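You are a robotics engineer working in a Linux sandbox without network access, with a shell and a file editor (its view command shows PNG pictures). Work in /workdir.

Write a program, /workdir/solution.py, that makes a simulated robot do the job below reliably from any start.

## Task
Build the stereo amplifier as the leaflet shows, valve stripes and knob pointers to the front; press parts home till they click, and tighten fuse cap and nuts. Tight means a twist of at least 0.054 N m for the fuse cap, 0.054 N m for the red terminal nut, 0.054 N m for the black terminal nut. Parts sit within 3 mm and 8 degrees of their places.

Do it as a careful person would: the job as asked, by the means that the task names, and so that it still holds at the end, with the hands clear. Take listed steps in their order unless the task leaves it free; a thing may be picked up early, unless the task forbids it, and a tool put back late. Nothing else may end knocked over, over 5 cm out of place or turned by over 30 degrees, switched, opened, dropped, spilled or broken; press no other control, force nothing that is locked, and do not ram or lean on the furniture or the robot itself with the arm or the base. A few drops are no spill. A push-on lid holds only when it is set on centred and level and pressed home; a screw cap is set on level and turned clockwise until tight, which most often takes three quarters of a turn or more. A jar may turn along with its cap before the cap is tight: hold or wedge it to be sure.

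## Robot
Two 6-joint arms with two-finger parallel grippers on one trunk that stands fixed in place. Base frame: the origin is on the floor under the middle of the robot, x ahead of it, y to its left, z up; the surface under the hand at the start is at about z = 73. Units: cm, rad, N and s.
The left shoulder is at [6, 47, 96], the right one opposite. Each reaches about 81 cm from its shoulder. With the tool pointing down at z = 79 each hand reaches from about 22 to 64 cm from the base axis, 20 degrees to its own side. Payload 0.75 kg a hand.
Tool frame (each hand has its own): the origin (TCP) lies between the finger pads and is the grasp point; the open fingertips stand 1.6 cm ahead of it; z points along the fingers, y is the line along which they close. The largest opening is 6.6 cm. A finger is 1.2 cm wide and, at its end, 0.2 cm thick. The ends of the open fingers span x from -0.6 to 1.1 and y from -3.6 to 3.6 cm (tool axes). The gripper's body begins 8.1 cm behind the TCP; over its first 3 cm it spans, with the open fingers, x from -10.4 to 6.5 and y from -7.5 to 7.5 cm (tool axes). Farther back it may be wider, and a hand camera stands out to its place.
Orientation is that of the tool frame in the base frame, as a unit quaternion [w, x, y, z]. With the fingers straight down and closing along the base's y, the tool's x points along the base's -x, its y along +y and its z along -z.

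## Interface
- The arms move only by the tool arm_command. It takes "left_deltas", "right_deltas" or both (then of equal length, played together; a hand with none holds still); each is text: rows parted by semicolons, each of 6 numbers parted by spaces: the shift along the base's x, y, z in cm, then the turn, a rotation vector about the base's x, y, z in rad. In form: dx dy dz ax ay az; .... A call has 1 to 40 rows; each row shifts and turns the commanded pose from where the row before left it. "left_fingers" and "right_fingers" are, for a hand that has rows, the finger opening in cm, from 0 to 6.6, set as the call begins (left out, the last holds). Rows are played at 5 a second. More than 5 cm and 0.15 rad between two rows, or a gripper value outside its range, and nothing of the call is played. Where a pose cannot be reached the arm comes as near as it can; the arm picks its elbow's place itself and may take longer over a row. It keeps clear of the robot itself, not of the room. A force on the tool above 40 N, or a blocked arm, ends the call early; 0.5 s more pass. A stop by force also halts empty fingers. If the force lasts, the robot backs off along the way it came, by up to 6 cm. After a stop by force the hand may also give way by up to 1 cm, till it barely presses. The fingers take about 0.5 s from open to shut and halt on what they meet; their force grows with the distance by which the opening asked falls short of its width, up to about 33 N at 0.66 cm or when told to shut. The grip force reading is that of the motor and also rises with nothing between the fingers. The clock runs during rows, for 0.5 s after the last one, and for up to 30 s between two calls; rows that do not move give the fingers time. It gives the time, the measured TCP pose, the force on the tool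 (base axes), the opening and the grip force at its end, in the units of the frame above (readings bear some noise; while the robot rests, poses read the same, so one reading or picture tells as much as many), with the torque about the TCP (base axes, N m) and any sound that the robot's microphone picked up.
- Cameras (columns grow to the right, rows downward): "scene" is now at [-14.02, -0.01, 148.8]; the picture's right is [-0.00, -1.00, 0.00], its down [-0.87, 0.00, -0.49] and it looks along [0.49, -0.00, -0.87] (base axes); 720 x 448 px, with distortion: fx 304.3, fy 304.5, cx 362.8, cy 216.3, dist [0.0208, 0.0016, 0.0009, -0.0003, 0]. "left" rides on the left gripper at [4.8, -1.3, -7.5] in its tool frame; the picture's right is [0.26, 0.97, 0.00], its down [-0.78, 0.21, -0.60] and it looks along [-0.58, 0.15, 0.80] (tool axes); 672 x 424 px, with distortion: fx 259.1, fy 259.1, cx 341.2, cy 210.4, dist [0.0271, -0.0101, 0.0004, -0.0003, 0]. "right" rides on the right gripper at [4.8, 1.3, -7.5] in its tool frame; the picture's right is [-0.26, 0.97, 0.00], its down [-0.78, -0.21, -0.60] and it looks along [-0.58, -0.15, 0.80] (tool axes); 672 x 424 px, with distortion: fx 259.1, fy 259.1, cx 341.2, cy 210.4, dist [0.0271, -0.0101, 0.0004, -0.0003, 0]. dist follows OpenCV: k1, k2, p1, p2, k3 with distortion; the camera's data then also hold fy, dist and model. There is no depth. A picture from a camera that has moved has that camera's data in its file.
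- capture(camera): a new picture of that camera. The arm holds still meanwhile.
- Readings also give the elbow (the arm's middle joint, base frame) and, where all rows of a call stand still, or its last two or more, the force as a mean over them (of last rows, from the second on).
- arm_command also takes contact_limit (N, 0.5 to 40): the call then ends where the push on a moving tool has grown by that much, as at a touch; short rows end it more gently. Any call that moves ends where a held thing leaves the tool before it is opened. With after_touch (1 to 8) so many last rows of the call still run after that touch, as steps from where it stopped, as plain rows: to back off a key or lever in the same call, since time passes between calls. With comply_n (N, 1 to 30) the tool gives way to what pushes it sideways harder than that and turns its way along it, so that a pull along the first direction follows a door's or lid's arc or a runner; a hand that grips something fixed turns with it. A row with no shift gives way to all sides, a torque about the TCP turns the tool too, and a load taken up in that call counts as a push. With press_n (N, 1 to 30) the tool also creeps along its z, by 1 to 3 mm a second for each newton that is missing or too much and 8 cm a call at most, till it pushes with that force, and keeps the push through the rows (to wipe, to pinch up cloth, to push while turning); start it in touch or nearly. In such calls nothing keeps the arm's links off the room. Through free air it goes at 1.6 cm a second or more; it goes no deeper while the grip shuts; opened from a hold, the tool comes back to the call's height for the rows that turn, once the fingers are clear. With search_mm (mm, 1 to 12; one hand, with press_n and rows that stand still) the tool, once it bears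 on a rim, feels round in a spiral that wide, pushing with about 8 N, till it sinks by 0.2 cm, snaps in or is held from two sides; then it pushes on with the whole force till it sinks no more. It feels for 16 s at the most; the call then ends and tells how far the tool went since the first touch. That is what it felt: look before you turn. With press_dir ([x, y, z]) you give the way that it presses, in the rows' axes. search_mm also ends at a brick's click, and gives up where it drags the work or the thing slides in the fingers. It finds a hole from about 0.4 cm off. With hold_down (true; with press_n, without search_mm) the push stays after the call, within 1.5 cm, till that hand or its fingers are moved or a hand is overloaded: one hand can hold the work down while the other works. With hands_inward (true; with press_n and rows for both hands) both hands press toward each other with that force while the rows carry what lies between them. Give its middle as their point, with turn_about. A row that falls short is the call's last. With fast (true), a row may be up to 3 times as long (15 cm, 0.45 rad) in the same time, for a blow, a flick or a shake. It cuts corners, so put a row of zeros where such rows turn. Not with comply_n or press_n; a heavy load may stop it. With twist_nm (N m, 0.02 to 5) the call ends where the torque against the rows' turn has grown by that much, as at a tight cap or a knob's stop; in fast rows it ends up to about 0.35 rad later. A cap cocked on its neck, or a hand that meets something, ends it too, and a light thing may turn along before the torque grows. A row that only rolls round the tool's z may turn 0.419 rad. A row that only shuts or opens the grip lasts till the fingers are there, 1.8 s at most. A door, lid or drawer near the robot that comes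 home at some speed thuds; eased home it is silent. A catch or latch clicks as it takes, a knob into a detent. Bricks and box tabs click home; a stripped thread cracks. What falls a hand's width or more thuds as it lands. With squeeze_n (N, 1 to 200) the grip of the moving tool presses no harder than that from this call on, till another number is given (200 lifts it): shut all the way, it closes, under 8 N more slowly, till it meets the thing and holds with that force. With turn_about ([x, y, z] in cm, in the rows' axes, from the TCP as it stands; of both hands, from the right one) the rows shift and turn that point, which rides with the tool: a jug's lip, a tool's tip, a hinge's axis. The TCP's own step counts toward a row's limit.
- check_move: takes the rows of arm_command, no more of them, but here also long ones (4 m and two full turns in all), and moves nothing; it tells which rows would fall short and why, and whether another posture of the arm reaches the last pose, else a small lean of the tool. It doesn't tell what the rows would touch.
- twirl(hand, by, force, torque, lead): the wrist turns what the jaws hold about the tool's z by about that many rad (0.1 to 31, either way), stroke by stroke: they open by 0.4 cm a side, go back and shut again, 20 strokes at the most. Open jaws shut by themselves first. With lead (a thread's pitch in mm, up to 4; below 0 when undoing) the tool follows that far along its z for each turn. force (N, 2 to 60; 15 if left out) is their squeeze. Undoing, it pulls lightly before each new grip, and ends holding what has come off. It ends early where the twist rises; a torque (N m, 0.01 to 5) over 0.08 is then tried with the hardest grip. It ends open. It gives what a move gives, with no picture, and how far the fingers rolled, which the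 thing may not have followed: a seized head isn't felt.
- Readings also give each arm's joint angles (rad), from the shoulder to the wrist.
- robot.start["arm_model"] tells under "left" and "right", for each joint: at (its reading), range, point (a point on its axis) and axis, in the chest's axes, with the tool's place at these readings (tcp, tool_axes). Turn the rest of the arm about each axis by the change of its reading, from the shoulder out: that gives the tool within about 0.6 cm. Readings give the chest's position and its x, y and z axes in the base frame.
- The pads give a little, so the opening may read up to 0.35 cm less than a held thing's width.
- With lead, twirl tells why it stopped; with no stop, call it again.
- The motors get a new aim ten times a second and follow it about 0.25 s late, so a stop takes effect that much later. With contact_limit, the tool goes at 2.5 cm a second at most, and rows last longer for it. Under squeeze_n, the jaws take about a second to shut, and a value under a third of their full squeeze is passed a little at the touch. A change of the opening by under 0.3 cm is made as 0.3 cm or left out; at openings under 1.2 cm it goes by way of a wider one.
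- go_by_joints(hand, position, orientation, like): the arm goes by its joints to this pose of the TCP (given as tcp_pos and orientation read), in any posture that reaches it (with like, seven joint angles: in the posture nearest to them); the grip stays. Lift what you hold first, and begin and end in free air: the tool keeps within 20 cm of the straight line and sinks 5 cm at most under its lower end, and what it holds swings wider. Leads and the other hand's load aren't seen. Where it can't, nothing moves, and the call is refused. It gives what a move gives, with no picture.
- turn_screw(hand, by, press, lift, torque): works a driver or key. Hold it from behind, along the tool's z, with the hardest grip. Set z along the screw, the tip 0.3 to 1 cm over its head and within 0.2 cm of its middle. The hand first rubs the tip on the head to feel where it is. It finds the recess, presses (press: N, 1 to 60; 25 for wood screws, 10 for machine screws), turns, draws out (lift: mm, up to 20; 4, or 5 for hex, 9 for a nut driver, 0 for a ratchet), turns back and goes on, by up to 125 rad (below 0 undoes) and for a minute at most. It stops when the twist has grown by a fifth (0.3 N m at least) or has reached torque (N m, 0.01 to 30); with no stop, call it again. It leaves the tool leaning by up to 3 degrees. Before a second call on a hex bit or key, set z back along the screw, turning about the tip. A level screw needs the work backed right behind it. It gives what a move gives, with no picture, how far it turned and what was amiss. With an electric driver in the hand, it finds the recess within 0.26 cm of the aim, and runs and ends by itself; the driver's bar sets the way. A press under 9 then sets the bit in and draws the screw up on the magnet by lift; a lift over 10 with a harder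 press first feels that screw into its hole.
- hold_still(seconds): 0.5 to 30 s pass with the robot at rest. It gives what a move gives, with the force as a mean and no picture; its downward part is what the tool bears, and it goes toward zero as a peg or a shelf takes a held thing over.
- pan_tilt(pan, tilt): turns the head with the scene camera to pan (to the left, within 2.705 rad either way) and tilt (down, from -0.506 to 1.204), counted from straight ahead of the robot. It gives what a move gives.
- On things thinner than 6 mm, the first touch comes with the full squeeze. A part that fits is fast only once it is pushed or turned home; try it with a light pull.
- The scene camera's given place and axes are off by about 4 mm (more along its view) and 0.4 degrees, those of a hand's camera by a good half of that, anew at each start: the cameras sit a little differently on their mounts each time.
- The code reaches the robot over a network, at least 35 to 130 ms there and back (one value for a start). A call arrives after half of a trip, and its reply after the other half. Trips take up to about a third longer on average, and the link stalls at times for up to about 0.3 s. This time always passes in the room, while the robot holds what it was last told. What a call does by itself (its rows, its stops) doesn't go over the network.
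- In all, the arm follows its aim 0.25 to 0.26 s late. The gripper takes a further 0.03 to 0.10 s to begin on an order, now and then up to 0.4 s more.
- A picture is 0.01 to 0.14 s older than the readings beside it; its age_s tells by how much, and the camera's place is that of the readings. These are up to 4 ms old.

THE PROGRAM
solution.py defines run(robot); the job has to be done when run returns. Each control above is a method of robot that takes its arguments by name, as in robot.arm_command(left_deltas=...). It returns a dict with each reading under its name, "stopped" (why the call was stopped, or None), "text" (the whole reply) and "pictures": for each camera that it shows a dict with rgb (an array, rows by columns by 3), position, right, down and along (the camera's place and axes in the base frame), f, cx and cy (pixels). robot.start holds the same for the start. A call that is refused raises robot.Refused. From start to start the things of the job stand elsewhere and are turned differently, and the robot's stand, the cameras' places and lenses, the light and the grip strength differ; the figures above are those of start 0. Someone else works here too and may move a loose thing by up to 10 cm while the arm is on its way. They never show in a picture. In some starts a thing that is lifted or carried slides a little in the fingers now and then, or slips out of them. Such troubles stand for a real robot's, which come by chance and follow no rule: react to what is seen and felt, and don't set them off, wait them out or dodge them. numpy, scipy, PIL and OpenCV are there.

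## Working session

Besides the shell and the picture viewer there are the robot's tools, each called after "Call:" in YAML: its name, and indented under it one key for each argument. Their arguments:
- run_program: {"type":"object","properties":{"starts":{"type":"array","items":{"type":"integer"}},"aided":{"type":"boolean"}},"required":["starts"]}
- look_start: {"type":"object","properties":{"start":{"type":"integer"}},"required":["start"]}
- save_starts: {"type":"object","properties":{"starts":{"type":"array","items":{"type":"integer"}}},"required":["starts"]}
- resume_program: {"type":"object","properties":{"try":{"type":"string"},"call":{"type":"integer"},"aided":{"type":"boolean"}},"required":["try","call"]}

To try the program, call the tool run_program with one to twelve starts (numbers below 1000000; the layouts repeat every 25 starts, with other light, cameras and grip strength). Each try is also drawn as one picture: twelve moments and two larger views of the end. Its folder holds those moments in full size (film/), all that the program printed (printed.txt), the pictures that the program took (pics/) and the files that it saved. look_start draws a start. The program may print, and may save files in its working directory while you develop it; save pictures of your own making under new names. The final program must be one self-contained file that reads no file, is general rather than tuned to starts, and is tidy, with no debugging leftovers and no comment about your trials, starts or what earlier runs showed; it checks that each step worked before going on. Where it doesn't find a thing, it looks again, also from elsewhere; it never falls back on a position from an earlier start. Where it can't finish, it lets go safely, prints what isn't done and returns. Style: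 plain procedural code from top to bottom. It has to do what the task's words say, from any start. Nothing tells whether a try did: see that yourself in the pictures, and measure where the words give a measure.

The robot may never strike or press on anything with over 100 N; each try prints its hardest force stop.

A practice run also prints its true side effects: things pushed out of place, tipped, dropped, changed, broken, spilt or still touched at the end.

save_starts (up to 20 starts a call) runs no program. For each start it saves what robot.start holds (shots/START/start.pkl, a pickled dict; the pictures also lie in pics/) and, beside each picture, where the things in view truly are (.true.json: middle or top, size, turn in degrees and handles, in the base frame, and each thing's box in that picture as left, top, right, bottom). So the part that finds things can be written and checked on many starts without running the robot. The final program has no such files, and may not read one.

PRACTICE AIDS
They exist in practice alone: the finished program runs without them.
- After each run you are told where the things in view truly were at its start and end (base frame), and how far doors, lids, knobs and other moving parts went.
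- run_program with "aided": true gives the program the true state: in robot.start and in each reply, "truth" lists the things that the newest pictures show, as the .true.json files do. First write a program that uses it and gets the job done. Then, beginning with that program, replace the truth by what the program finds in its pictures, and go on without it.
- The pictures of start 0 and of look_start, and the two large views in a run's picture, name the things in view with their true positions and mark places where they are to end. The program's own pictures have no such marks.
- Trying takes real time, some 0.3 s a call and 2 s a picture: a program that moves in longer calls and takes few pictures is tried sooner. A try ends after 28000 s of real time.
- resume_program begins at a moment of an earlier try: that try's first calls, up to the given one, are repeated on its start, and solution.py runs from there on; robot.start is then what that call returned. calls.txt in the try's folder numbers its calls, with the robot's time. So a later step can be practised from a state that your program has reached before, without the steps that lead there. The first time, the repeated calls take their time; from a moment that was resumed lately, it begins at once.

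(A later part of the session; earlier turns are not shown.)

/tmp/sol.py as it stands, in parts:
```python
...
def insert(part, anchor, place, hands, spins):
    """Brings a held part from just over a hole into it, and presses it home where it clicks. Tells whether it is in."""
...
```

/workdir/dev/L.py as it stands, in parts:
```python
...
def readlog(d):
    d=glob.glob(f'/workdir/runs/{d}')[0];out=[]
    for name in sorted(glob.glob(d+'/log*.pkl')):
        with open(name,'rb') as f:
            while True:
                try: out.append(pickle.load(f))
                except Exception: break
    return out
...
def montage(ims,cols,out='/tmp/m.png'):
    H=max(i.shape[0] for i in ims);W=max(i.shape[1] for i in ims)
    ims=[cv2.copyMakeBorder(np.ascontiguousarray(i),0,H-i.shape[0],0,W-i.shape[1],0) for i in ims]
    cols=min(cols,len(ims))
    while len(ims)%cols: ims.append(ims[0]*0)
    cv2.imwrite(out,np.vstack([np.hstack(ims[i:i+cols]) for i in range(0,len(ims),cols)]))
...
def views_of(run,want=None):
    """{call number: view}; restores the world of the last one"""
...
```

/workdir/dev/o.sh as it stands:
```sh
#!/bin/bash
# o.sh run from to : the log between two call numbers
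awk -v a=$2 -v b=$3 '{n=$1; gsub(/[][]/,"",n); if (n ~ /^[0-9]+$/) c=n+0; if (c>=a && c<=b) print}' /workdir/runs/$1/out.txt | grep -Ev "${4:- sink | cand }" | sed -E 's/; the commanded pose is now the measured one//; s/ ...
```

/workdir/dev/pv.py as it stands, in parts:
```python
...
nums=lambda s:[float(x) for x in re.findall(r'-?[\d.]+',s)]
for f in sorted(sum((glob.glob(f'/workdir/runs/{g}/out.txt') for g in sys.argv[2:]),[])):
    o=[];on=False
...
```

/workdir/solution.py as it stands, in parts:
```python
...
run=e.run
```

```bash
cd /workdir; dev/o.sh 039_start46 823 889 | head -50; echo; dev/o.sh 039_start76 1198 1421 | cut -c1-200| head -70
```

```text
  823 inspect [821, 823] [0.69 0.65] d [-0.7 1.2 -1.5] [2 2 2] [0.56 29.12] [-6.0 -9.7 1.3] t2 y-86 TRUE [-6.0 -9.8 1.4] yaw -87.0 tilt 0
  823 SEATED True [0.8 0.9 4.6] TRUE [-6.0 -9.8 1.4] yaw -87.0 tilt 0
== pointer knob 9.8 823 t 1609.8 cpu 57
  828 inspect [826, 828] [0.64 0.50] d [-0.5 -1.5 0.3] [-4 1 -75] [0.63 11.04] [-12.5 34.5 -4.1] t3 y-165 TRUE [-12.5 34.5 -4.2] yaw -165.0 tilt 0
  830 inspect [826, 828, 830] [0.64 0.50 0.64] d [0.4 0.3 0.2] [1 -1 -1] [0.61 44.68] [-12.5 34.5 -4.1] t2 y-166 TRUE [-12.5 34.5 -4.2] yaw -165.0 tilt 0
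  830 plan left pitch -15 h 0.8 w 2.86 to [-6.0 9.8 0.2]
  832 before [832] [0.54] d [0.4 0.5 0.0] [-0 -0 0] [0.63]
    841 hover [0.2 0.1 0.4] [0.0 0.5 -0.5] 2 F [4 -0 2]
  842 grip [0.00 -0.01 0.05] 2.81
  846 held [846] [0.60] d [0.0 0.8 0.4] [1 -0 -0] [0.53]
  850 held [849, 850] [0.69 0.64] d [0.8 -0.3 -0.7] [-0 -0 -0] [0.56]
  853 held [852, 853] [0.67 0.64] d [0.3 -0.0 -0.0] [-0 -0 -0] [0.56]
    859 hover [0.3 -0.1 14.5] [0.0 -0.5 0.4] 1 F [3 -2 2]
  872 held [871, 872] [0.61 0.65] d [-0.4 0.2 0.5] [-0 0 -0] [0.43]
  872 misfit [0.07 0.24 0.00] True True False
    873 push [-0.2 0.2 2.4] [-0.3 -0.1 0.1] 8 F [-1 1 8]
    874 push [-0.2 0.2 2.4] [-0.3 -0.0 0.0] 14 F [7 -6 15]
    875 push [-0.2 0.4 2.2] [-0.3 -0.1 -0.0] 19 F [4 -3 19]
  878 held [877, 878] [0.60 0.65] d [0.4 -0.2 0.2] [-0 -1 0] [0.38]
  878 misfit [0.03 0.24 0.02] False True False
    879 push [0.2 0.2 2.3] [-0.5 -0.0 0.0] 9 F [-2 2 8]
    880 push [0.1 0.2 2.3] [-0.4 -0.0 -0.0] 14 F [8 -7 15]
    881 push [0.1 0.3 2.2] [-0.3 -0.0 -0.0] 18 F [10 -8 19]
  884 held [883, 884] [0.61 0.65] d [0.1 -0.1 0.2] [-1 -1 0] [0.39]
  884 misfit [0.02 0.25 0.01] False True False
  889 SEARCH 0 views reach 14 missing ['pointer knob']
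  889 SEARCH 0 views reach [30.  64.1] missing ['pointer knob', 'output transformer', 'output transformer', 'smoothing capacitor', 'smoothing capacitor', 'small driver va
  889 SEARCH 0 views reach [38.  72.1] missing ['pointer knob', 'output transformer', 'output transformer', 'smoothing capacitor', 'smoothing capacitor', 'small driver va
  889 SEARCH 0 views reach [46.  80.1] missing ['pointer knob', 'output transformer', 'output transformer', 'smoothing capacitor', 'smoothing capacitor', 'small driver va
  STEP FAILED
== output transformer -13.3 889 t 1702.8 cpu 194
  889 SEARCH 0 views reach [30.  64.1] missing ['pointer knob', 'output transformer', 'output transformer', 'smoothing capacitor', 'smoothing capacitor', 'small driver va
  889 SEARCH 0 views reach [38.  72.1] missing ['pointer knob', 'output transformer', 'output transformer', 'smoothing capacitor', 'smoothing capacitor', 'small driver va
  889 SEARCH 0 views reach [46.  80.1] missing ['pointer knob', 'output transformer', 'output transformer', 'smoothing capacitor', 'smoothing capacitor', 'small driver va
  STEP FAILED
== output transformer 13.3 889 t 1702.8 cpu 317
  889 SEARCH 0 views reach [30.  64.1] missing ['pointer knob', 'output transformer', 'output transformer', 'smoothing capacitor', 'smoothing capacitor', 'small driver va
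  889 SEARCH 0 views reach [38.  72.1] missing ['pointer knob', 'output transformer', 'output transformer', 'smoothing capacitor', 'smoothing capacitor', 'small driver va
  889 SEARCH 0 views reach [46.  80.1] missing ['pointer knob', 'output transformer', 'output transformer', 'smoothing capacitor', 'smoothing capacitor', 'small driver va
  STEP FAILED
== smoothing capacitor -7 889 t 1702.8 cpu 441
  889 SEARCH 0 views reach [30.  64.1] missing ['pointer knob', 'output transformer', 'output transformer', 'smoothing capacitor', 'smoothing capacitor', 'small driver va
  889 SEARCH 0 views reach [38.  72.1] missing ['pointer knob', 'output transformer', 'output transformer', 'smoothing capacitor', 'smoothing capacitor', 'small driver va
  889 SEARCH 0 views reach [46.  80.1] missing ['pointer knob', 'output transformer', 'output transformer', 'smoothing capacitor', 'smoothing capacitor', 'small driver va
  STEP FAILED
== smoothing capacitor 7 889 t 1702.8 cpu 563
  889 SEARCH 0 views reach [30.  64.1] missing ['pointer knob', 'output transformer', 'output transformer', 'smoothing capacitor', 'smoothing capacitor', 'small driver va
  889 SEARCH 0 views reach [38.  72.1] missing ['pointer knob', 'output transformer', 'output transformer', 'smoothing capacitor', 'smoothing capacitor', 'small driver va
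  889 SEARCH 0 views reach [46.  80.1] missing ['pointer knob', 'output transformer', 'output transformer', 'smoothing capacitor', 'smoothing capacitor', 'small driver va
  STEP FAILED

  1198 inspect [1196, 1198] [0.68 0.65] d [-0.1 0.2 0.4] [1 -0 -1] [0.86 48.69] [7.0 13.4 3.9] t0 y-89 TRUE [6.9 13.4 3.3] yaw 91.0 tilt 0
  1198 SEATED True [0.8 0.5 0.6] TRUE [6.9 13.4 3.3] yaw 91.0 tilt 0
== smoothing capacitor -7 1198 t 2397.9 cpu 109
  1202 inspect [1200, 1202] [0.53 0.64] d [-53.4 23.5 -0.4] [73 164 -0] [0.52 20.25] [-14.2 17.3 -3.7] t90 TRUE [-14.2 17.4 -3.7] yaw 66.0 tilt 90
  1202 plan left pitch -68 h 3.8 w 2.92 to [-15.4 -5.6 -5.2]
  1204 before [1204] [0.57] d [0.6 -0.5 0.1] [-0 -0 0] [0.64]
    1210 hover [-1.0 0.4 0.6] [0.2 0.4 -0.2] 2 F [-9 8 2]
  1211 grip [-0.12 0.00 0.02] 2.86
  1215 held [1215] [0.57] d [-0.3 0.0 0.2] [0 0 0] [0.67]
  1217 held [1217] [0.49] d [0.3 -1.3 -0.2] [-2 -0 -0] [0.73]
  1237 inspect [1235, 1237] [0.59 0.55] d [0.5 0.8 1.3] [1 0 1] [0.69 40.20] [-15.2 -5.4 -2.3] t0 TRUE [-15.2 -5.3 -2.3] yaw 104.0 tilt 0
  1237 plan right pitch -35 h 4.5 w 2.92 to [7.0 -7.0 0.0]
  1239 before [1239] [0.40] d [-0.4 0.2 -0.0] [-0 0 -0] [0.86]
    1248 hover [1.0 0.2 -0.1] [0.4 0.0 0.3] 2 F [3 1 2]
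  1249 grip [-0.03 0.09 0.01] 2.86
   [1253] ['stopped in row 6 (right hand): the held thing left the tool']
   [1254] ['heard: thud']
  1264 inspect [1262, 1264] [0.52 0.68] d [3.1 5.6 58.4] [171 51 -11] [0.02 24.37] [-15.2 -4.9 1.6] t174 TRUE [-4.8 31.3 -3.7] yaw 59.0 tilt 90
  1277 SEARCH 5 views reach 14 missing ['smoothing capacitor']
  1281 inspect [1279, 1281] [0.71 0.42] d [0.3 0.3 0.0] [-0 0 0] [0.77 32.57] [-4.8 31.2 -3.7] t90 TRUE [-4.8 31.3 -3.7] yaw 59.0 tilt 90
  1281 plan left pitch -45 h 3.6 w 2.92 to [-15.4 0.4 -5.2]
  1284 before [1284] [0.44] d [-0.1 0.2 -0.2] [0 0 -0] [0.50]
    1291 hover [0.4 0.5 0.4] [-0.6 -0.4 -0.0] 4 F [-1 1 4]
  1292 grip [-0.04 0.06 0.03] 2.86
   [1297] ['stopped in row 5 (left hand): the held thing left the tool']
  1309 inspect [1307, 1309] [0.56 0.50] d [-6.8 2.1 -36.2] [-152 95 1] [0.78 25.41] [-5.5 31.6 -3.7] t90 TRUE [-5.5 31.6 -3.7] yaw -123.0 tilt 90
  1309 plan left pitch -45 h 3.6 w 2.92 to [-15.4 0.4 -5.2]
  1311 before [1311] [0.62] d [0.5 -0.4 -0.1] [0 0 0] [0.54]
    1321 hover [-1.6 -2.5 -1.0] [-0.5 0.1 -0.0] 4 F [-1 0 4]
   [1322] MOVED smoothing capacitor [47.9, 31.6, 75.5] 90 -> [47.8, 31.3, 75.5] 90
  1322 grip [0.07 -0.29 -0.07] 2.84
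  1328 held [1328] [0.41] d [-0.5 0.7 -1.5] [1 1 0] [0.57]
  1330 held [1330] [0.28] d [-0.1 0.2 0.3] [-1 0 0] [0.73]
  1350 inspect [1348, 1350] [0.52 0.42] d [-1.4 -0.9 -0.1] [1 2 -2] [0.71 42.34] [-15.5 0.3 -2.3] t1 TRUE [-15.5 0.3 -2.3] yaw 61.0 tilt 0
  1350 plan right pitch -35 h 4.5 w 2.92 to [7.0 -7.0 0.0]
  1353 before [1353] [0.42] d [0.1 0.4 -0.1] [0 -0 -0] [0.66]
    1361 hover [0.7 -0.4 0.4] [-1.3 0.8 0.4] 1 F [-3 -8 0]
  1362 grip [0.09 0.04 -0.01] 2.84
  1367 held [1367] [0.41] d [1.6 -0.4 -0.1] [-0 -1 0] [0.69]
  1371 held [1370, 1371] [0.50 0.63] d [-0.5 -0.1 0.2] [0 0 0] [0.73]
  1374 held [1373, 1374] [0.44 0.60] d [-0.3 -0.5 0.0] [-0 0 -0] [0.66]
    1390 hover [-0.6 0.7 9.6] [-1.2 1.6 -0.5] -1 F [19 11 2]
  1405 held [1404, 1405] [0.45 0.61] d [-0.7 -1.2 0.2] [-2 1 0] [0.71]
  1405 misfit [0.07 0.09 0.05] True True False
    1406 push [-0.4 0.5 0.4] [0.1 0.3 0.0] 10 F [13 7 12]
    1407 push [-1.3 -1.8 -0.3] [-0.5 0.3 0.4] 13 F [-7 -2 12]
   [1408] ['heard: snap']
    1408 push [-0.2 -0.8 -1.3] [-0.5 0.0 0.3] 17 F [2 3 17]
  1411 held [1410, 1411] [0.39 0.59] d [-0.1 0.9 0.3] [0 0 -0] [0.70]
  1411 misfit [0.13 0.01 0.01] False True True
  1421 inspect [1419, 1421] [0.43 0.60] d [-0.4 -0.4 0.6] [-1 -1 -151] [0.84 inf] [6.9 -6.9 3.0] t0 TRUE [7.0 -6.9 2.9] yaw 135.0 tilt 0
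  1421 SEATED True [1.4 0.7 0.5] TRUE [7.0 -6.9 2.9] yaw 135.0 tilt 0
== smoothing capacitor 7 1421 t 2783.5 cpu 122
```

View /workdir/runs/039_start76/film.png

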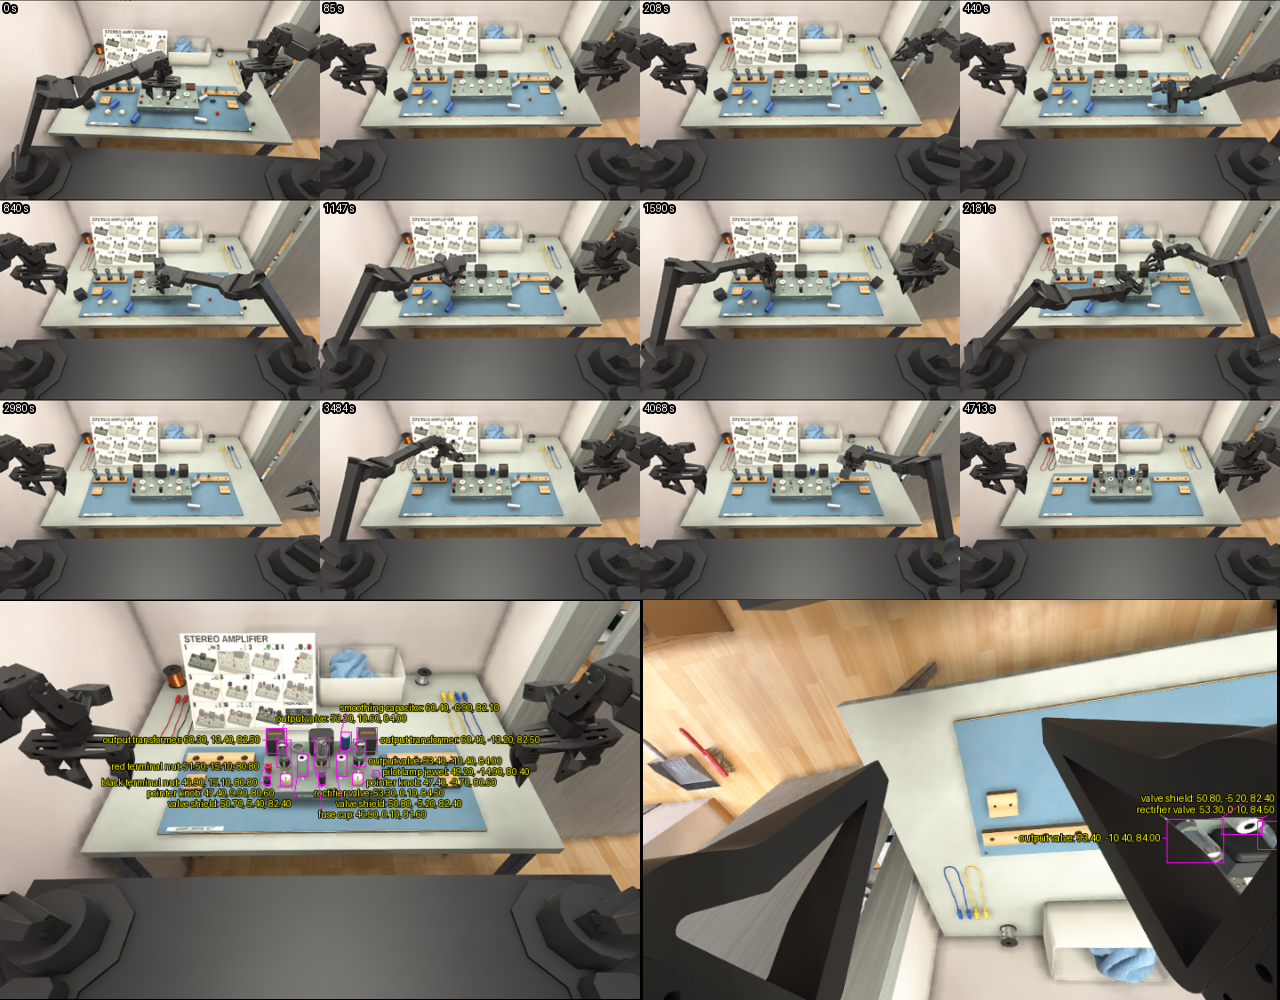

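```bash
cd /workdir; sed -n 1248,1258p runs/039_start76/calls.txt | cut -c1-260; cat dev/pc.py; cat dev/w.py; cat dev/L.py; cat dev/t.py | head -80
```

```text
1248 2492.1 s arm_command
1249 2493.8 s arm_command
1250 2495.0 s arm_command
1251 2496.3 s arm_command
1252 2497.5 s arm_command
1253 2499.8 s arm_command
1254 2500.9 s arm_command
1255 2502.6 s arm_command
1256 2503.8 s arm_command
1257 2505.1 s arm_command
1258 2506.3 s arm_command
"""pc.py run lo hi [cols] : the program's own pictures between two calls"""
import sys,glob,cv2,numpy as np
run,lo,hi=sys.argv[1],int(sys.argv[2]),int(sys.argv[3]);cols=int(sys.argv[4]) if len(sys.argv)>4 else 3
calls=[l.split() for l in open(f'/workdir/runs/{run}/calls.txt')];caps=[c for c in calls if c[3]=='capture']
pics=sorted([p for p in glob.glob(f'/workdir/runs/{run}/pics/*.png') if '/000_' not in p],key=lambda p:int(p.split('/')[-1].split('_')[0]))
ims=[]
for c,p in zip(caps,pics):
    if lo<=int(c[0])<=hi:
        w=1400//cols;im=cv2.resize(cv2.imread(p),(w,w*424//672),interpolation=cv2.INTER_AREA);cv2.putText(im,f'{c[0]} {c[1]} {p.split("/")[-1][:-4]}',(4,14),0,.5,(0,255,255));ims.append(im)
while len(ims)%cols: ims.append(ims[0]*0)
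cv2.imwrite('/tmp/m.png',np.vstack([np.hstack(ims[i:i+cols]) for i in range(0,len(ims),cols)]))
import os;os.environ['OMP_NUM_THREADS']='1';os.environ['OPENBLAS_NUM_THREADS']='1'
import L
from L import *
L.log=lambda *a:None
def state(run,step):
    for e in readlog(run):
        if e[1]=='state' and e[2]['step']==step:
            WORLD.clear();WORLD.update(e[2]['WORLD']);ARMS.clear();ARMS.update(e[2]['ARMS']);return STEPS[step]
def show(p,pose,c,t,n=4):
    for j in np.argsort(c.ravel())[:n]:
        k,row,spin=np.unravel_index(j,c.shape)
        if np.isfinite(c[k,row,spin]):
            g=t['tool'][row,spin];q=joints_for(list(SIDE)[k],pose@g)
            print('  %s row%d p%.0f spin%d h%.1f c%.1f q%s b%.1f'%('LR'[k],row,np.degrees(np.arctan2(g[2,0],-g[2,2])),spin*15,apply(g,FINGERTIP)[2],c[k,row,spin],q.round(2),burden(p,q)))
import glob,pickle,sys,os,time
for _f in sorted(glob.glob('/workdir/src/[0-8]*.py')): exec(compile(open(_f).read(),_f,'exec'))
np.set_printoptions(precision=3,suppress=True,linewidth=170)
def rpose(r,h):
    q=r[h+'_orientation']
    return frame(r[h+'_tcp_pos'],Rotation.from_quat([q[1],q[2],q[3],q[0]]).as_matrix())
def rq(r,h): return np.delete(r[h+'_joint angles'],2)
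def cpose(c):
    u,_,v=np.linalg.svd(np.column_stack([c['right'],c['down'],c['along']])); return frame(c['position'],u@v)
def grid(im,x0,y0,sc,step=50):
    im=cv2.resize(im,None,fx=sc,fy=sc,interpolation=cv2.INTER_CUBIC)
    for x in range(0,800,step):
        u=int((x-x0+.5)*sc); cv2.line(im,(u,0),(u,8),(0,255,255),1); cv2.putText(im,str(x),(u+2,18),0,.4,(0,255,255))
        for y in range(0,500,step): cv2.drawMarker(im,(u,int((y-y0+.5)*sc)),(0,255,255),0,4)
    for y in range(0,500,step):
        v=int((y-y0+.5)*sc); cv2.putText(im,str(y),(2,v+4),0,.4,(0,255,255))
    return im
def fq(r,h):
    q0=rq(r,h);q=q0.copy()
    T,P,A=arm_chain(h,q);J=np.c_[np.cross(A,T[:3,3]-P),A].T;Je=(np.cross(A,P[2]-P)*(np.arange(6)<2)[:,None]).T
    w=1/np.repeat([.004,.0006,.0005,.0005,.004],3)
    b=np.r_[difference(rpose(r,h),T),np.zeros(6),r[h+'_elbow']-P[2]];M=np.vstack([J,np.eye(6),Je])
    d=np.linalg.lstsq(M*w[:,None],b*w,rcond=None)[0]
    return q+d
exec(open('/workdir/dev/old.py').read())
def readlog(d):
    d=glob.glob(f'/workdir/runs/{d}')[0];out=[]
    for name in sorted(glob.glob(d+'/log*.pkl')):
        with open(name,'rb') as f:
            while True:
                try: out.append(pickle.load(f))
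                except Exception: break
    return out
def pic(e):
    p=list(e[3]['pictures'].values())[0];return dict(p,rgb=cv2.imdecode(p['rgb'],1))
def tri(pairs):
    A=np.zeros((3,3));b=np.zeros(3)
    for v,p in pairs:
        d=unit(rays(v,p));M=np.eye(3)-np.outer(d,d);A+=M;b+=M@v['pose'][:3,3]
    return np.linalg.solve(A,b)
def draw(v,points,sc=2,col=(255,0,255),im=None):
    if im is None: im=cv2.resize(v['image'].clip(0,255).astype('uint8')[:,:,::-1],None,fx=sc,fy=sc,interpolation=cv2.INTER_CUBIC)
    for p in project(v,points): cv2.circle(im,tuple(((p+.5)*sc*16-8).astype(int)),12,col,-1,cv2.LINE_AA,4)
    return im
def montage(ims,cols,out='/tmp/m.png'):
    H=max(i.shape[0] for i in ims);W=max(i.shape[1] for i in ims)
    ims=[cv2.copyMakeBorder(np.ascontiguousarray(i),0,H-i.shape[0],0,W-i.shape[1],0) for i in ims]
    cols=min(cols,len(ims))
    while len(ims)%cols: ims.append(ims[0]*0)
    cv2.imwrite(out,np.vstack([np.hstack(ims[i:i+cols]) for i in range(0,len(ims),cols)]))
def restore(d):
    WORLD['bench']=d['bench'];WORLD['parts']=[];WORLD['unseen']=[];WORLD['dice']=np.random.default_rng(0);place_chassis(d.get('chassis',d['bench']));WORLD['surroundings']=surroundings_model()
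    for h in SIDE: ARMS[h]=dict({'local error':np.eye(4),'droop':0},load=None,**d['arms'][h])
    WORLD['parts']=[dict(new_part(n,p),hand=h,fitted=f) for n,p,h,f in d['parts']]
    for p in WORLD['parts']:
        if p['hand']: ARMS[p['hand']]['load']=p
def views_of(run,want=None):
    """{call number: view}; restores the world of the last one"""
    log=readlog(run);out={}
    for a,e in zip(log,log[1:]):
        if e[1]=='v' and (want is None or e[0] in want):
            v=make_view(pic(a));d=e[2];restore(d);h=d['hand']
            v.update(hand=h,pose=camera_slopes(h,ARMS[h]['q'])[0]);mark_robot(v)
            v.update(pose=d['pose'],match=d['match'],state=d,n=e[0],truth=a[3].get('truth'),q=ARMS[h]['q']);out[e[0]]=v
    return out
def crop(v,c,r,size=300,points=None,gain=1,label=None,up=Z):
    """an upright, centred crop of radius r cm round the point c"""
    eye=v['pose'][:3,3];z=unit(c-eye);x=unit(np.cross(z,up));d=np.linalg.norm(c-eye)
    w=dict(pose=frame(eye,np.c_[x,np.cross(z,x),z]),f=np.ones(2)*size/2/r*d,centre=np.ones(2)*(size-1)/2)
    g=np.mgrid[:size,:size].T.astype(float);m=project(v,eye+10*rays(w,g)).astype('f4')
    im=cv2.remap(v['image'],m,None,cv2.INTER_CUBIC).clip(0,255)
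    im=np.ascontiguousarray((255*(im/255)**(1/gain)).astype('uint8')[:,:,::-1])
    for P,col in zip(points or [],((255,0,255),(0,255,0),(0,255,255))):
        for p in project(w,P): cv2.circle(im,tuple((p*16).astype(int)),8,col,-1,cv2.LINE_AA,4)
    cv2.putText(im,str(v.get('n','') if label is None else label),(2,12),0,.4,(0,255,255));return im
def closeups(name):
    C=[c for c in pickle.load(open('/tmp/close.pkl','rb')) if any(n in c['name'] for n in name.split('|'))]
    for c in C:
        for v in c['views']: v['image']=v['image'].astype('f4')
    return C
"""worlds from the truth files"""
from L import *
import json
def stand(s):
    t=truth_of(s);f=[x for x in t if x['name']=='cartridge fuse'][0]['centre'];return np.array([f[0]-7.3,f[1]+35.5,79.2])
def truth_of(s):
    t={}
    for f in glob.glob(f'/workdir/shots/{s}/pics/*.true.json'):
        for x in json.load(open(f))['things']: t[(x['name'],tuple(x['centre']))]=x
    return list(t.values())
def true_pose(x,flip=0):
    k=KINDS[x['name']];R=rot(np.radians(x['yaw']+90)*Z)
    if x['tilt']>5: R=rot(np.radians(x['yaw']+90+180*flip)*Z)@rot(np.radians(x['tilt'] if x['name']!='output transformer' or x['tilt']<40 else 90)*Y)
    return frame(x['centre'],R)@frame(-Z*(k['top']+k['foot'])/2)
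def set_bench(c):
    WORLD['bench']=frame(c);place_chassis(WORLD['bench']);WORLD['surroundings']=surroundings_model()
def world(s,flip=0):
    import types
    set_up_arms(types.SimpleNamespace(start=pickle.load(open(f'/workdir/shots/{s}/start.pkl','rb'))))
    set_bench(stand(s));WORLD['parts']=[new_part(x['name'],true_pose(x,flip)) for x in truth_of(s)]
def pitch_of(g): return np.degrees(np.arctan2(g[2,0],-g[2,2]))
if __name__=='__main__':
  for s in map(int,sys.argv[1:]):
    world(s,s%2);o=[];t=time.time()
    for name,seat in STEPS:
        c=[(plan_transfer(p,on_bench(seat)),p) for p in WORLD['parts'] if p['name']==name and not p['fitted']]
        if not c: continue
        pl,p=min(c,key=lambda a:a[0]['cost'] if a[0] else 1e9);w=name.split()[-1][:5]+(':%.0f'%pl['cost'] if pl else ':NONE')
        for i in range(5):
            if not pl: break
            w+=' %s%.0f'%(pl['hand'][0].upper(),pitch_of(pl['grasp']));p['pose']=pl['place']
            if pl['last']: break
            pl=plan_transfer(p,on_bench(seat))
        p.update(pose=on_bench(seat),fitted=True);o.append(w)
    print(s,stand(s)[0],'%.0fs'%(time.time()-t),' | '.join(o))
```

```bash
cd /workdir; cat src/50_arms.py
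```

```text
# ---------------------------------------------------------------------------
# Driving the arms. The joints sag and trail their aims by their friction, and
# their readings are off by amounts that are estimated from pictures of the bench.
# ---------------------------------------------------------------------------

WORLD = {}
ARMS = {}
# For each joint, in rad or rad per N m: sag under weight, friction, its growth with weight, give under a push.
SAG = np.array([0, 2.3, 1.9, 6, 6, 0]) * 1e-3
FRICTION = np.array([2.3, 7.5, 6, 2.2, 3.6, 2.8]) * 1e-3
LOAD_FRICTION = np.array([0, 1.1, 0.5, 2, 2.5, 0]) * 1e-3
GIVE = np.array([4.5, 4.5, 5, 18, 18, 30]) * 1e-3
# Joint offsets, camera mount (shift, turn) and arm base (shift, turn).
ERROR_SPREAD = np.repeat([0.015, 0.06, 0.2, 0.004, 1.5, 0.012], 3)
# The push, in N, that is taken for a touch, and the greatest burden, in N m, that a shoulder is asked to lift.
TOUCH = 5.5
HEAVIEST = 15.2
STILL = np.zeros(6)
NEIGHBOURS = np.mgrid[-4:5, -4:5, -4:5].reshape(3, -1).T


def read_joints(reply, hand):
    """Joint angles, sharpened by the finer readings of the tool and the elbow."""
    q = np.delete(np.array(reply[hand + "_joint angles"], float), 2)
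    tool, points, axes = arm_chain(hand, q)
    elbow = np.cross(axes, points[2] - points) * (np.arange(6) < 2)[:, None]
    slopes = np.vstack([np.cross(axes, tool[:3, 3] - points).T, elbow.T, 10 * np.eye(6)])
    misses = np.r_[reply[hand + "_tcp_pos"] - tool[:3, 3], reply[hand + "_elbow"] - points[2], np.zeros(6)]
    return q + np.linalg.lstsq(slopes, misses, rcond=None)[0]


def note_readings(reply):
    for hand, arm in ARMS.items():
        arm.update(q=read_joints(reply, hand), opening=reply[hand + "_opening"],
                   force=np.array(reply[hand + "_force"], float))
    note_sounds(reply)


def note_sounds(reply):
    for line in reply["text"].splitlines():
        if line.startswith("heard"):
            WORLD["clicks"] += line.count("snap") + line.count("click") - line.count("pop")


def usual_slack(hand, q):
    """The leads of the aim at which each joint begins to turn back, and to turn on."""
    tool, points, axes = arm_chain(hand, q)
    weights = ((7.8, 0.35 * points[0] + 0.65 * points[2], 1), (10.9, (points[2] + points[3]) / 2, 2),
               (11.0, points[3] + 8.6 * tool[:3, 2], 4))
    load = sum(np.sum(np.cross(middle - points, -Z * weight / 100) * axes, 1) * (np.arange(6) <= last)
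               for weight, middle, last in weights)
    return np.outer((-1, 1), FRICTION + LOAD_FRICTION * np.abs(load)) - SAG * load


def burden(part, q):
    """The torque on the shoulder of an arm that holds a part. It only matters with a transformer."""
    _, lean, bend, roll, nod, _ = np.moveaxis(q, -1, 0)
    torque = (2 * np.cos(lean) + 10 * np.sin(lean) + (6.87 + 2.24 * np.cos(nod)) * np.sin(lean + bend)
              + 2.24 * np.sin(nod) * np.cos(roll) * np.cos(lean + bend))
    return torque * bool(part and part["name"] == "output transformer")


def set_up_arms(robot):
    WORLD.clear()
    WORLD.update(robot=robot, parts=[], unseen=[], clicks=0)
    for hand in SIDE:
        q = read_joints(robot.start, hand)
        mount = inverse(tool_pose(hand, q)) @ stated_camera_pose(robot.start["pictures"][hand])
        slack = usual_slack(hand, q)
        ARMS[hand] = {"aim": q + slack.mean(0), "slack": slack, "heading": np.zeros(6), "stated mount": mount,
                      "errors": np.zeros(18), "doubt": np.diag(ERROR_SPREAD ** 2), "sightings": [],
                      "local error": np.eye(4), "load": None}
    note_readings(robot.start)


def base_error(hand):
    arm = ARMS[hand]
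    shift, turn = arm["errors"][12:15], arm["errors"][15:]
    return arm["local error"] @ frame(shoulder(hand) + shift, rot(turn)) @ frame(-shoulder(hand))


def true_tool(hand, q=None):
    """Where the tool truly is at the given, or else the present, joint readings."""
    arm = ARMS[hand]
    return base_error(hand) @ tool_pose(hand, (arm["q"] if q is None else q) + arm["errors"][:6])


def camera_mount(hand):
    return nudged(ARMS[hand]["stated mount"], ARMS[hand]["errors"][6:12])


def clear_of_deck(hand, q):
    """Whether the robot, which goes by its readings alone, will find its hand clear of its own deck."""
    angles = q.reshape(-1, 6) * np.where([1, 0, 0, 1, 0, 1], -SIDE[hand], 1)
    if not len(angles):
        return np.zeros(q.shape[:-1], bool)
    upper = Rotation.from_euler("ZY", angles[:, :2])
    lower = upper * Rotation.from_euler("Y", angles[:, 2:3] - np.pi / 2)
    wrist = shoulder(hand) + upper.apply(UPPER_ARM) + lower.apply(FOREARM * X)
    turn = (lower * Rotation.from_euler("XYX", angles[:, 3:])).as_matrix() @ FLANGE_TO_TOOL
    points = wrist[:, ::2, None] + turn[:, ::2] @ (HAND_BODY[:, :3] + WRIST_TO_TCP * Z).T
    gaps = np.linalg.norm((points - DECK_EDGE[:, None]).clip(0), axis=1) - HAND_BODY[:, 3]
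    return (gaps.min(1) > 0.4).reshape(q.shape[:-1])


def joints_for(hand, poses, margin=0.05):
    """The joint readings at which the tool truly has each pose; NaN where it is out of reach."""
    q = inverse_kinematics(hand, inverse(base_error(hand)) @ poses, ARMS[hand]["errors"][:6], margin)
    return np.where(clear_of_deck(hand, np.nan_to_num(q))[..., None], q, np.nan)


def point_slopes(hand, point):
    """How a point of the tool moves with each joint."""
    tool, points, axes = arm_chain(hand, ARMS[hand]["q"] + ARMS[hand]["errors"][:6])
    return np.cross(axes, apply(tool, point) - points)


def command(hand, rows, fingers=None, **options):
    if fingers is not None:
        options[hand + "_fingers"] = float(np.clip(fingers, 0, WIDE_OPEN))
    text = "; ".join(" ".join("%.5f" % value for value in row) for row in rows)
    reply = WORLD["robot"].arm_command(**{hand + "_deltas": text}, **options)
    note_readings(reply)
    reply["cut short"] = bool(reply["stopped"]) or "out of reach" in reply["text"]
    if reply["cut short"]:
        slack = usual_slack(hand, ARMS[hand]["q"])
        ARMS[hand].update(aim=ARMS[hand]["q"] + slack.mean(0), slack=slack, heading=np.zeros(6))
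    return reply


def play(hand, aims, pace=1.0, rest=0, **options):
    """Sends the arm's aim through the given joint angles, then lets it rest for some rows."""
    arm = ARMS[hand]
    rows, pose = [], tool_pose(hand, arm["aim"])
    for aim in aims:
        step = difference(tool_pose(hand, aim), pose)
        count = 1 + int(max(np.linalg.norm(step[:3]) / 4, np.linalg.norm(step[3:]) / 0.135,
                            np.abs(aim - arm["aim"]).max() / 0.22) / pace)
        while True:
            poses = [pose] + [tool_pose(hand, q) for q in np.linspace(arm["aim"], aim, count + 1)[1:]]
            steps = np.array([difference(b, a) for a, b in zip(poses, poses[1:])])
            if np.all(np.linalg.norm(steps.reshape(-1, 2, 3), axis=2) < (4.8, 0.145)):
                break
            count += 1
        rows += list(steps)
        arm["aim"], pose = aim, poses[-1]
    rows += [STILL] * rest
    for first in range(0, len(rows), 40):
        reply = command(hand, rows[first:first + 40], **options)
        if reply["cut short"]:
            break
    return reply


def drive(hand, path, **options):
    """Moves through joint readings, with each aim set ahead by the joints' slack."""
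    arm = ARMS[hand]
    aims, before, heading = [], arm["q"], arm["heading"]
    for q in path:
        heading = np.where(np.abs(q - before) > 0.002, np.sign(q - before), heading)
        slack = usual_slack(hand, q)
        aims.append(q + slack.mean(0) + heading * np.ptp(slack, axis=0) / 2)
        before = q
    reply = play(hand, aims, **options)
    if not reply["cut short"]:
        miss = (path[-1] - arm["q"]) * (options.get("rest", 0) > 0 and abs(bearing(hand)) < 9 and not strained(hand))
        play_share = 0.7 * miss.clip(-0.012, 0.012)
        arm.update(slack=slack + play_share, aim=arm["aim"] - miss + play_share, heading=heading)
    return reply


def learn_slack(hand, before):
    """In free air, a joint that has just moved is at one end of its slack, and none is beyond it."""
    arm = ARMS[hand]
    moved, lead = arm["q"] - before, arm["aim"] - arm["q"]
    for j in range(6):
        end = int(lead[j] > arm["slack"][:, j].mean())
        way, surplus = 2 * end - 1, lead[j] - arm["slack"][end, j]
        if moved[j] * way > 0.0015 or surplus * way > 0:
            arm["slack"][slice(None) if way == arm["heading"][j] else end, j] += surplus
        if moved[j] * way > 0.0015:
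            arm["heading"][j] = way


def shift_aim(hand, shifts):
    """Shifts the aim by the given steps. Tells whether they were played."""
    aim = inverse_kinematics(hand, shifted(tool_pose(hand, ARMS[hand]["aim"]), np.sum(shifts, 0)), 0, -0.15)
    if np.isnan(aim[0]) or command(hand, [np.r_[shift, 0, 0, 0] for shift in shifts] + [STILL])["cut short"]:
        return False
    ARMS[hand]["aim"] = aim
    return True


def shift_to(hand, point, target):
    """Brings a point of the tool to a place nearby. The aim is only shifted, as turns are played coarsely."""
    arm = ARMS[hand]
    tool, points, axes = arm_chain(hand, arm["aim"])
    per_shift = np.linalg.inv(np.hstack([np.cross(axes, tool[:3, 3] - points), axes]))[:3]
    slopes = point_slopes(hand, point)
    miss = target - apply(true_tool(hand), point)
    shift, before = miss, arm["q"]
    for step in (0.3, 0.1, 0.04, 0.015):
        shifts = shift + step * NEIGHBOURS
        lead = arm["aim"] - arm["q"] + shifts @ per_shift
        left = (miss - (lead - lead.clip(*arm["slack"])) @ slopes) * (1, 1, 0.3)
        shift = shifts[np.argmin(np.sum(left ** 2 + 0.004 * (shifts - miss) ** 2, 1))]
    count = 1 + int(np.linalg.norm(shift) / 0.7)
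    played = shift_aim(hand, [shift / count] * count)
    if played and -TOUCH - 2.5 < bearing(hand) < TOUCH:
        learn_slack(hand, before)
    return played


def strained(hand):
    return np.linalg.norm(ARMS[hand]["force"]) > 29


def bearing(hand):
    """How hard the tool bears down, in N, going by the shoulder's torque. Friction adds a little."""
    _, points, axes = arm_chain(hand, ARMS[hand]["q"])
    lever = np.cross(axes[1], points[3] - points[1])
    return lever @ ARMS[hand]["force"] / lever[2]
```

```bash
cd /workdir/dev; cat > /tmp/a.py <<'E'
import sys; sys.path.insert(0,'/workdir/dev')
from w import *
V=views_of('039_start76',[1239,1262,1264]+list(range(1265,1277)))
print(V.keys())
for n,v in V.items(): print(n,[(x['centre'],x['tilt']) for x in v['truth'] if 'capac' in x['name']])
montage([cv2.resize(v['image'].clip(0,255).astype('uint8')[:,:,::-1],None,fx=.65,fy=.65) for v in V.values()][:6],3)
for e in readlog('039_start76'):
    if 1249<=e[0]<=1255 and e[1]=='arm_command': print(e[0],e[3]['right_tcp_pos'],e[3]['right_opening'],[ [round(float(x),2) for x in r.split()] for r in e[2]['right_deltas'].split(';')][:8])
for e in readlog('039_start46'):
    if 884<=e[0]<=890 and e[1]=='arm_command': print(e[0],e[3]['left_tcp_pos'],e[3]['left_opening'],e[3]['left_joint angles'],e[3]['right_tcp_pos'],e[3]['right_joint angles'],e[3]['stopped'])
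E
python /tmp/a.py
```

```text
dict_keys([1239, 1262, 1264, 1267, 1269, 1271, 1274, 1276])
1239 [([48.6, 31.3, 75.5], 90), ([38.2, -5.3, 76.9], 0)]
1262 [([48.6, 31.3, 75.5], 90), ([17.8, 4.9, 6.1], 90)]
1264 [([48.6, 31.3, 75.5], 90), ([17.8, 4.9, 6.1], 90)]
1267 [([48.6, 31.3, 75.5], 90), ([17.8, 4.9, 6.1], 90)]
1269 [([48.6, 31.3, 75.5], 90), ([17.8, 4.9, 6.1], 90)]
1271 [([48.6, 31.3, 75.5], 90), ([17.8, 4.9, 6.1], 90)]
1274 [([48.6, 31.3, 75.5], 90), ([17.8, 4.9, 6.1], 90)]
1276 [([48.6, 31.3, 75.5], 90), ([17.8, 4.9, 6.1], 90)]
1249 [38.95, -5.5, 80.55] 2.86 [[0.0, 0.0, 0.0, 0.0, 0.0, 0.0], [0.0, 0.0, 0.0, 0.0, 0.0, 0.0], [0.0, 0.0, 0.0, 0.0, 0.0, 0.0], [0.0, 0.0, 0.0, 0.0, 0.0, 0.0]]
1250 [38.95, -5.54, 80.63] 2.86 [[0.14, 0.14, 0.3, 0.0, 0.0, 0.0], [0.14, 0.14, 0.3, 0.0, 0.0, 0.0], [0.0, 0.0, 0.0, 0.0, 0.0, 0.0]]
1251 [38.95, -5.38, 80.96] 2.86 [[0.03, 0.14, 0.39, 0.0, 0.0, 0.0], [0.03, 0.14, 0.39, 0.0, 0.0, 0.0], [0.0, 0.0, 0.0, 0.0, 0.0, 0.0]]
1252 [39.03, -5.34, 81.45] 2.86 [[0.2, -0.0, 0.55, 0.0, 0.0, 0.0], [0.2, -0.0, 0.55, 0.0, 0.0, 0.0], [0.0, 0.0, 0.0, 0.0, 0.0, 0.0]]
1253 [38.86, -5.29, 84.37] 0.0 [[-0.08, 0.04, 0.77, 0.0, -0.0, 0.0], [-0.09, 0.03, 0.77, 0.0, -0.0, 0.0], [-0.1, 0.03, 0.77, 0.0, -0.0, 0.0], [-0.04, -0.01, 0.76, 0.0, 0.0, 0.0], [-0.05, -0.02, 0.76, 0.0, 0.0, 0.0], [0.0, 0.0, 0.0, 0.0, 0.0, 0.0]]
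1254 [38.86, -5.29, 84.37] 0.0 [[0.0, 0.0, 0.0, 0.0, 0.0, 0.0], [0.0, 0.0, 0.0, 0.0, 0.0, 0.0]]
1255 [38.86, -5.29, 84.37] 4.36 [[0.0, 0.0, 0.0, 0.0, 0.0, 0.0], [0.0, 0.0, 0.0, 0.0, 0.0, 0.0], [0.0, 0.0, 0.0, 0.0, 0.0, 0.0]]
885 [52.56, 10.34, 82.19] 4.41 [0.66, 0.841, 0.0, 1.068, 0.026, 0.998, 0.075] [51.99, 4.23, 85.79] [0.663, 0.97, 0.0, 1.005, 1.187, 0.703, -2.183] None
886 [52.52, 10.36, 82.46] 4.41 [0.66, 0.841, 0.0, 1.058, 0.026, 1.018, 0.075] [51.99, 4.23, 85.79] [0.663, 0.97, 0.0, 1.005, 1.187, 0.703, -2.183] None
887 [52.64, 10.29, 82.93] 4.41 [0.66, 0.841, 0.0, 1.04, 0.026, 1.037, 0.075] [51.99, 4.23, 85.79] [0.663, 0.97, 0.0, 1.005, 1.187, 0.703, -2.183] None
888 [52.53, 10.41, 83.56] 4.41 [0.66, 0.841, 0.0, 1.016, 0.026, 1.08, 0.077] [51.99, 4.23, 85.79] [0.663, 0.97, 0.0, 1.005, 1.187, 0.703, -2.183] None
889 [52.63, 10.27, 84.71] 4.41 [0.66, 0.841, 0.0, 0.974, 0.026, 1.131, 0.079] [51.99, 4.23, 85.79] [0.663, 0.97, 0.0, 1.005, 1.187, 0.703, -2.183] None
```

View /tmp/m.png

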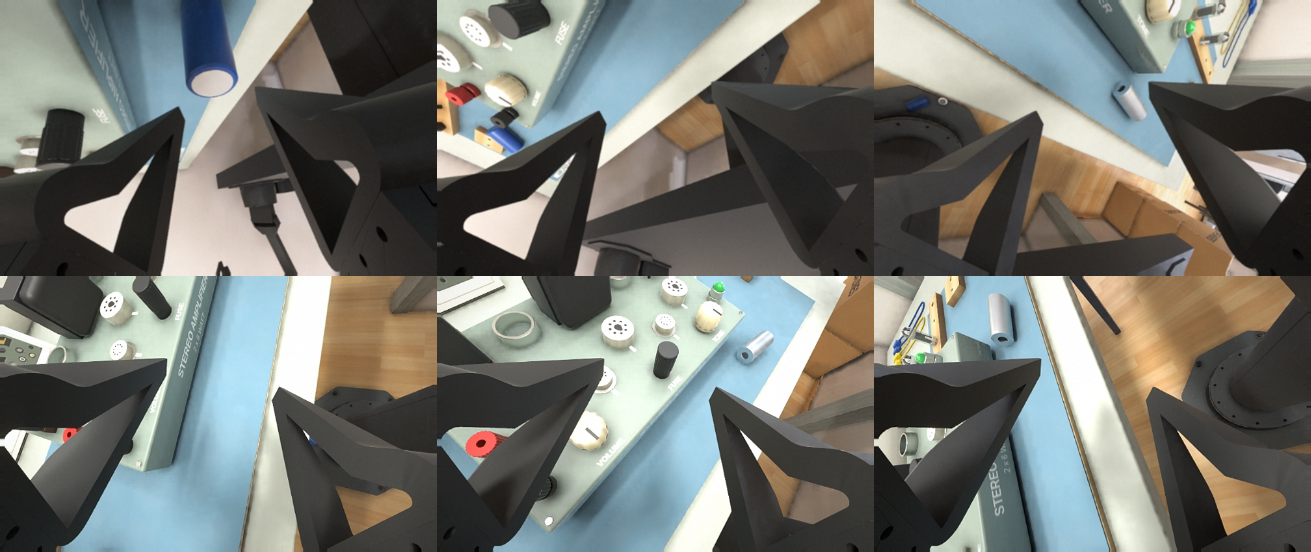

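```bash
cd /workdir/dev; grep -c "left the tool" ../runs/*/out.txt | grep -v ":0" | sed 's|../runs/||; s|/out.txt||' | tr '\n' ' '; cat > /tmp/b.py <<'E'
import sys; sys.path.insert(0,'/workdir/dev')
from w import *
import subprocess
from multiprocessing import Pool
def f(run):
    o=[]
    lg=readlog(run);last=None
    for k,e in enumerate(lg):
        if e[1]=='v': last=e[2]
        if e[1]=='fit': name=e[2]['name'];pose=e[2]['pose']
        if e[1]=='arm_command' and len(e)>3 and e[3].get('stopped') and 'left the tool' in e[3]['stopped']:
            h='left' if 'left hand' in e[3]['stopped'] else 'right';b=last['bench'][:3,3]
            nxt=[x for x in lg[k:] if x[1]=='fit' and x[2]['tag']=='inspect' and x[2]['match']>.3 and x[2]['name']==name][:1]
            o.append(f"{run} {e[0]} {name[:12]} from {(pose[:3,3]-b).round(0)} tcp {(np.array(e[3][h+'_tcp_pos'])-b).round(0)} -> "+(f"{nxt[0][0]} {(nxt[0][2]['pose'][:3,3]-b).round(0)} z{nxt[0][2]['pose'][2,2]:.1f}" if nxt else 'none'))
    return o
runs=[l.split('/')[3] for l in subprocess.run('grep -l "left the tool" /workdir/runs/*/out.txt',shell=True,capture_output=True,text=True).stdout.split()]
def g(r):
    try: return f(r)
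    except Exception as x: return [r+' '+repr(x)[:40]]
for o in Pool(4).map(g,runs):
    for l in o: print(l)
E
python /tmp/b.py
```

```text
016_start8:3 019_start18:1 020_start19:1 021_start6:1 021_start9:1 029_start10:1 029_start14:1 029_start3:1 033_start29:1 039_start47:1 039_start72:1 039_start76:2 029_start10 160 cartridge fu from [-6.  0.  1.] tcp [-6.  0.  4.] -> 171 [-7. -0.  0.] z1.0
029_start14 960 smoothing ca from [-2. 30. -4.] tcp [ 3. 29.  1.] -> 972 [-2. 30. -4.] z0.0
029_start3 1114 smoothing ca from [-16.  14.  -0.] tcp [-10.  18.   6.] -> 1143 [-16.  18.  -4.] z-0.0
033_start29 1165 smoothing ca from [-6. 21. -0.] tcp [-5. 24.  3.] -> 1177 [-6. 22. -4.] z0.0
039_start47 1240 smoothing ca from [-3. 33. -4.] tcp [ 0. 32.  0.] -> 1253 [-15. -38.  -4.] z0.0
039_start72 1736 valve shield from [ -6. -33.  -4.] tcp [ -6. -37.   1.] -> 1766 [-11. -33.  -4.] z0.0
039_start76 1253 smoothing ca from [-15.  -5.  -5.] tcp [-14.  -5.   5.] -> 1281 [-3. 30. -4.] z-0.0
039_start76 1297 smoothing ca from [-3. 30. -4.] tcp [-5. 33.  1.] -> 1309 [-3. 30. -4.] z-0.0
```

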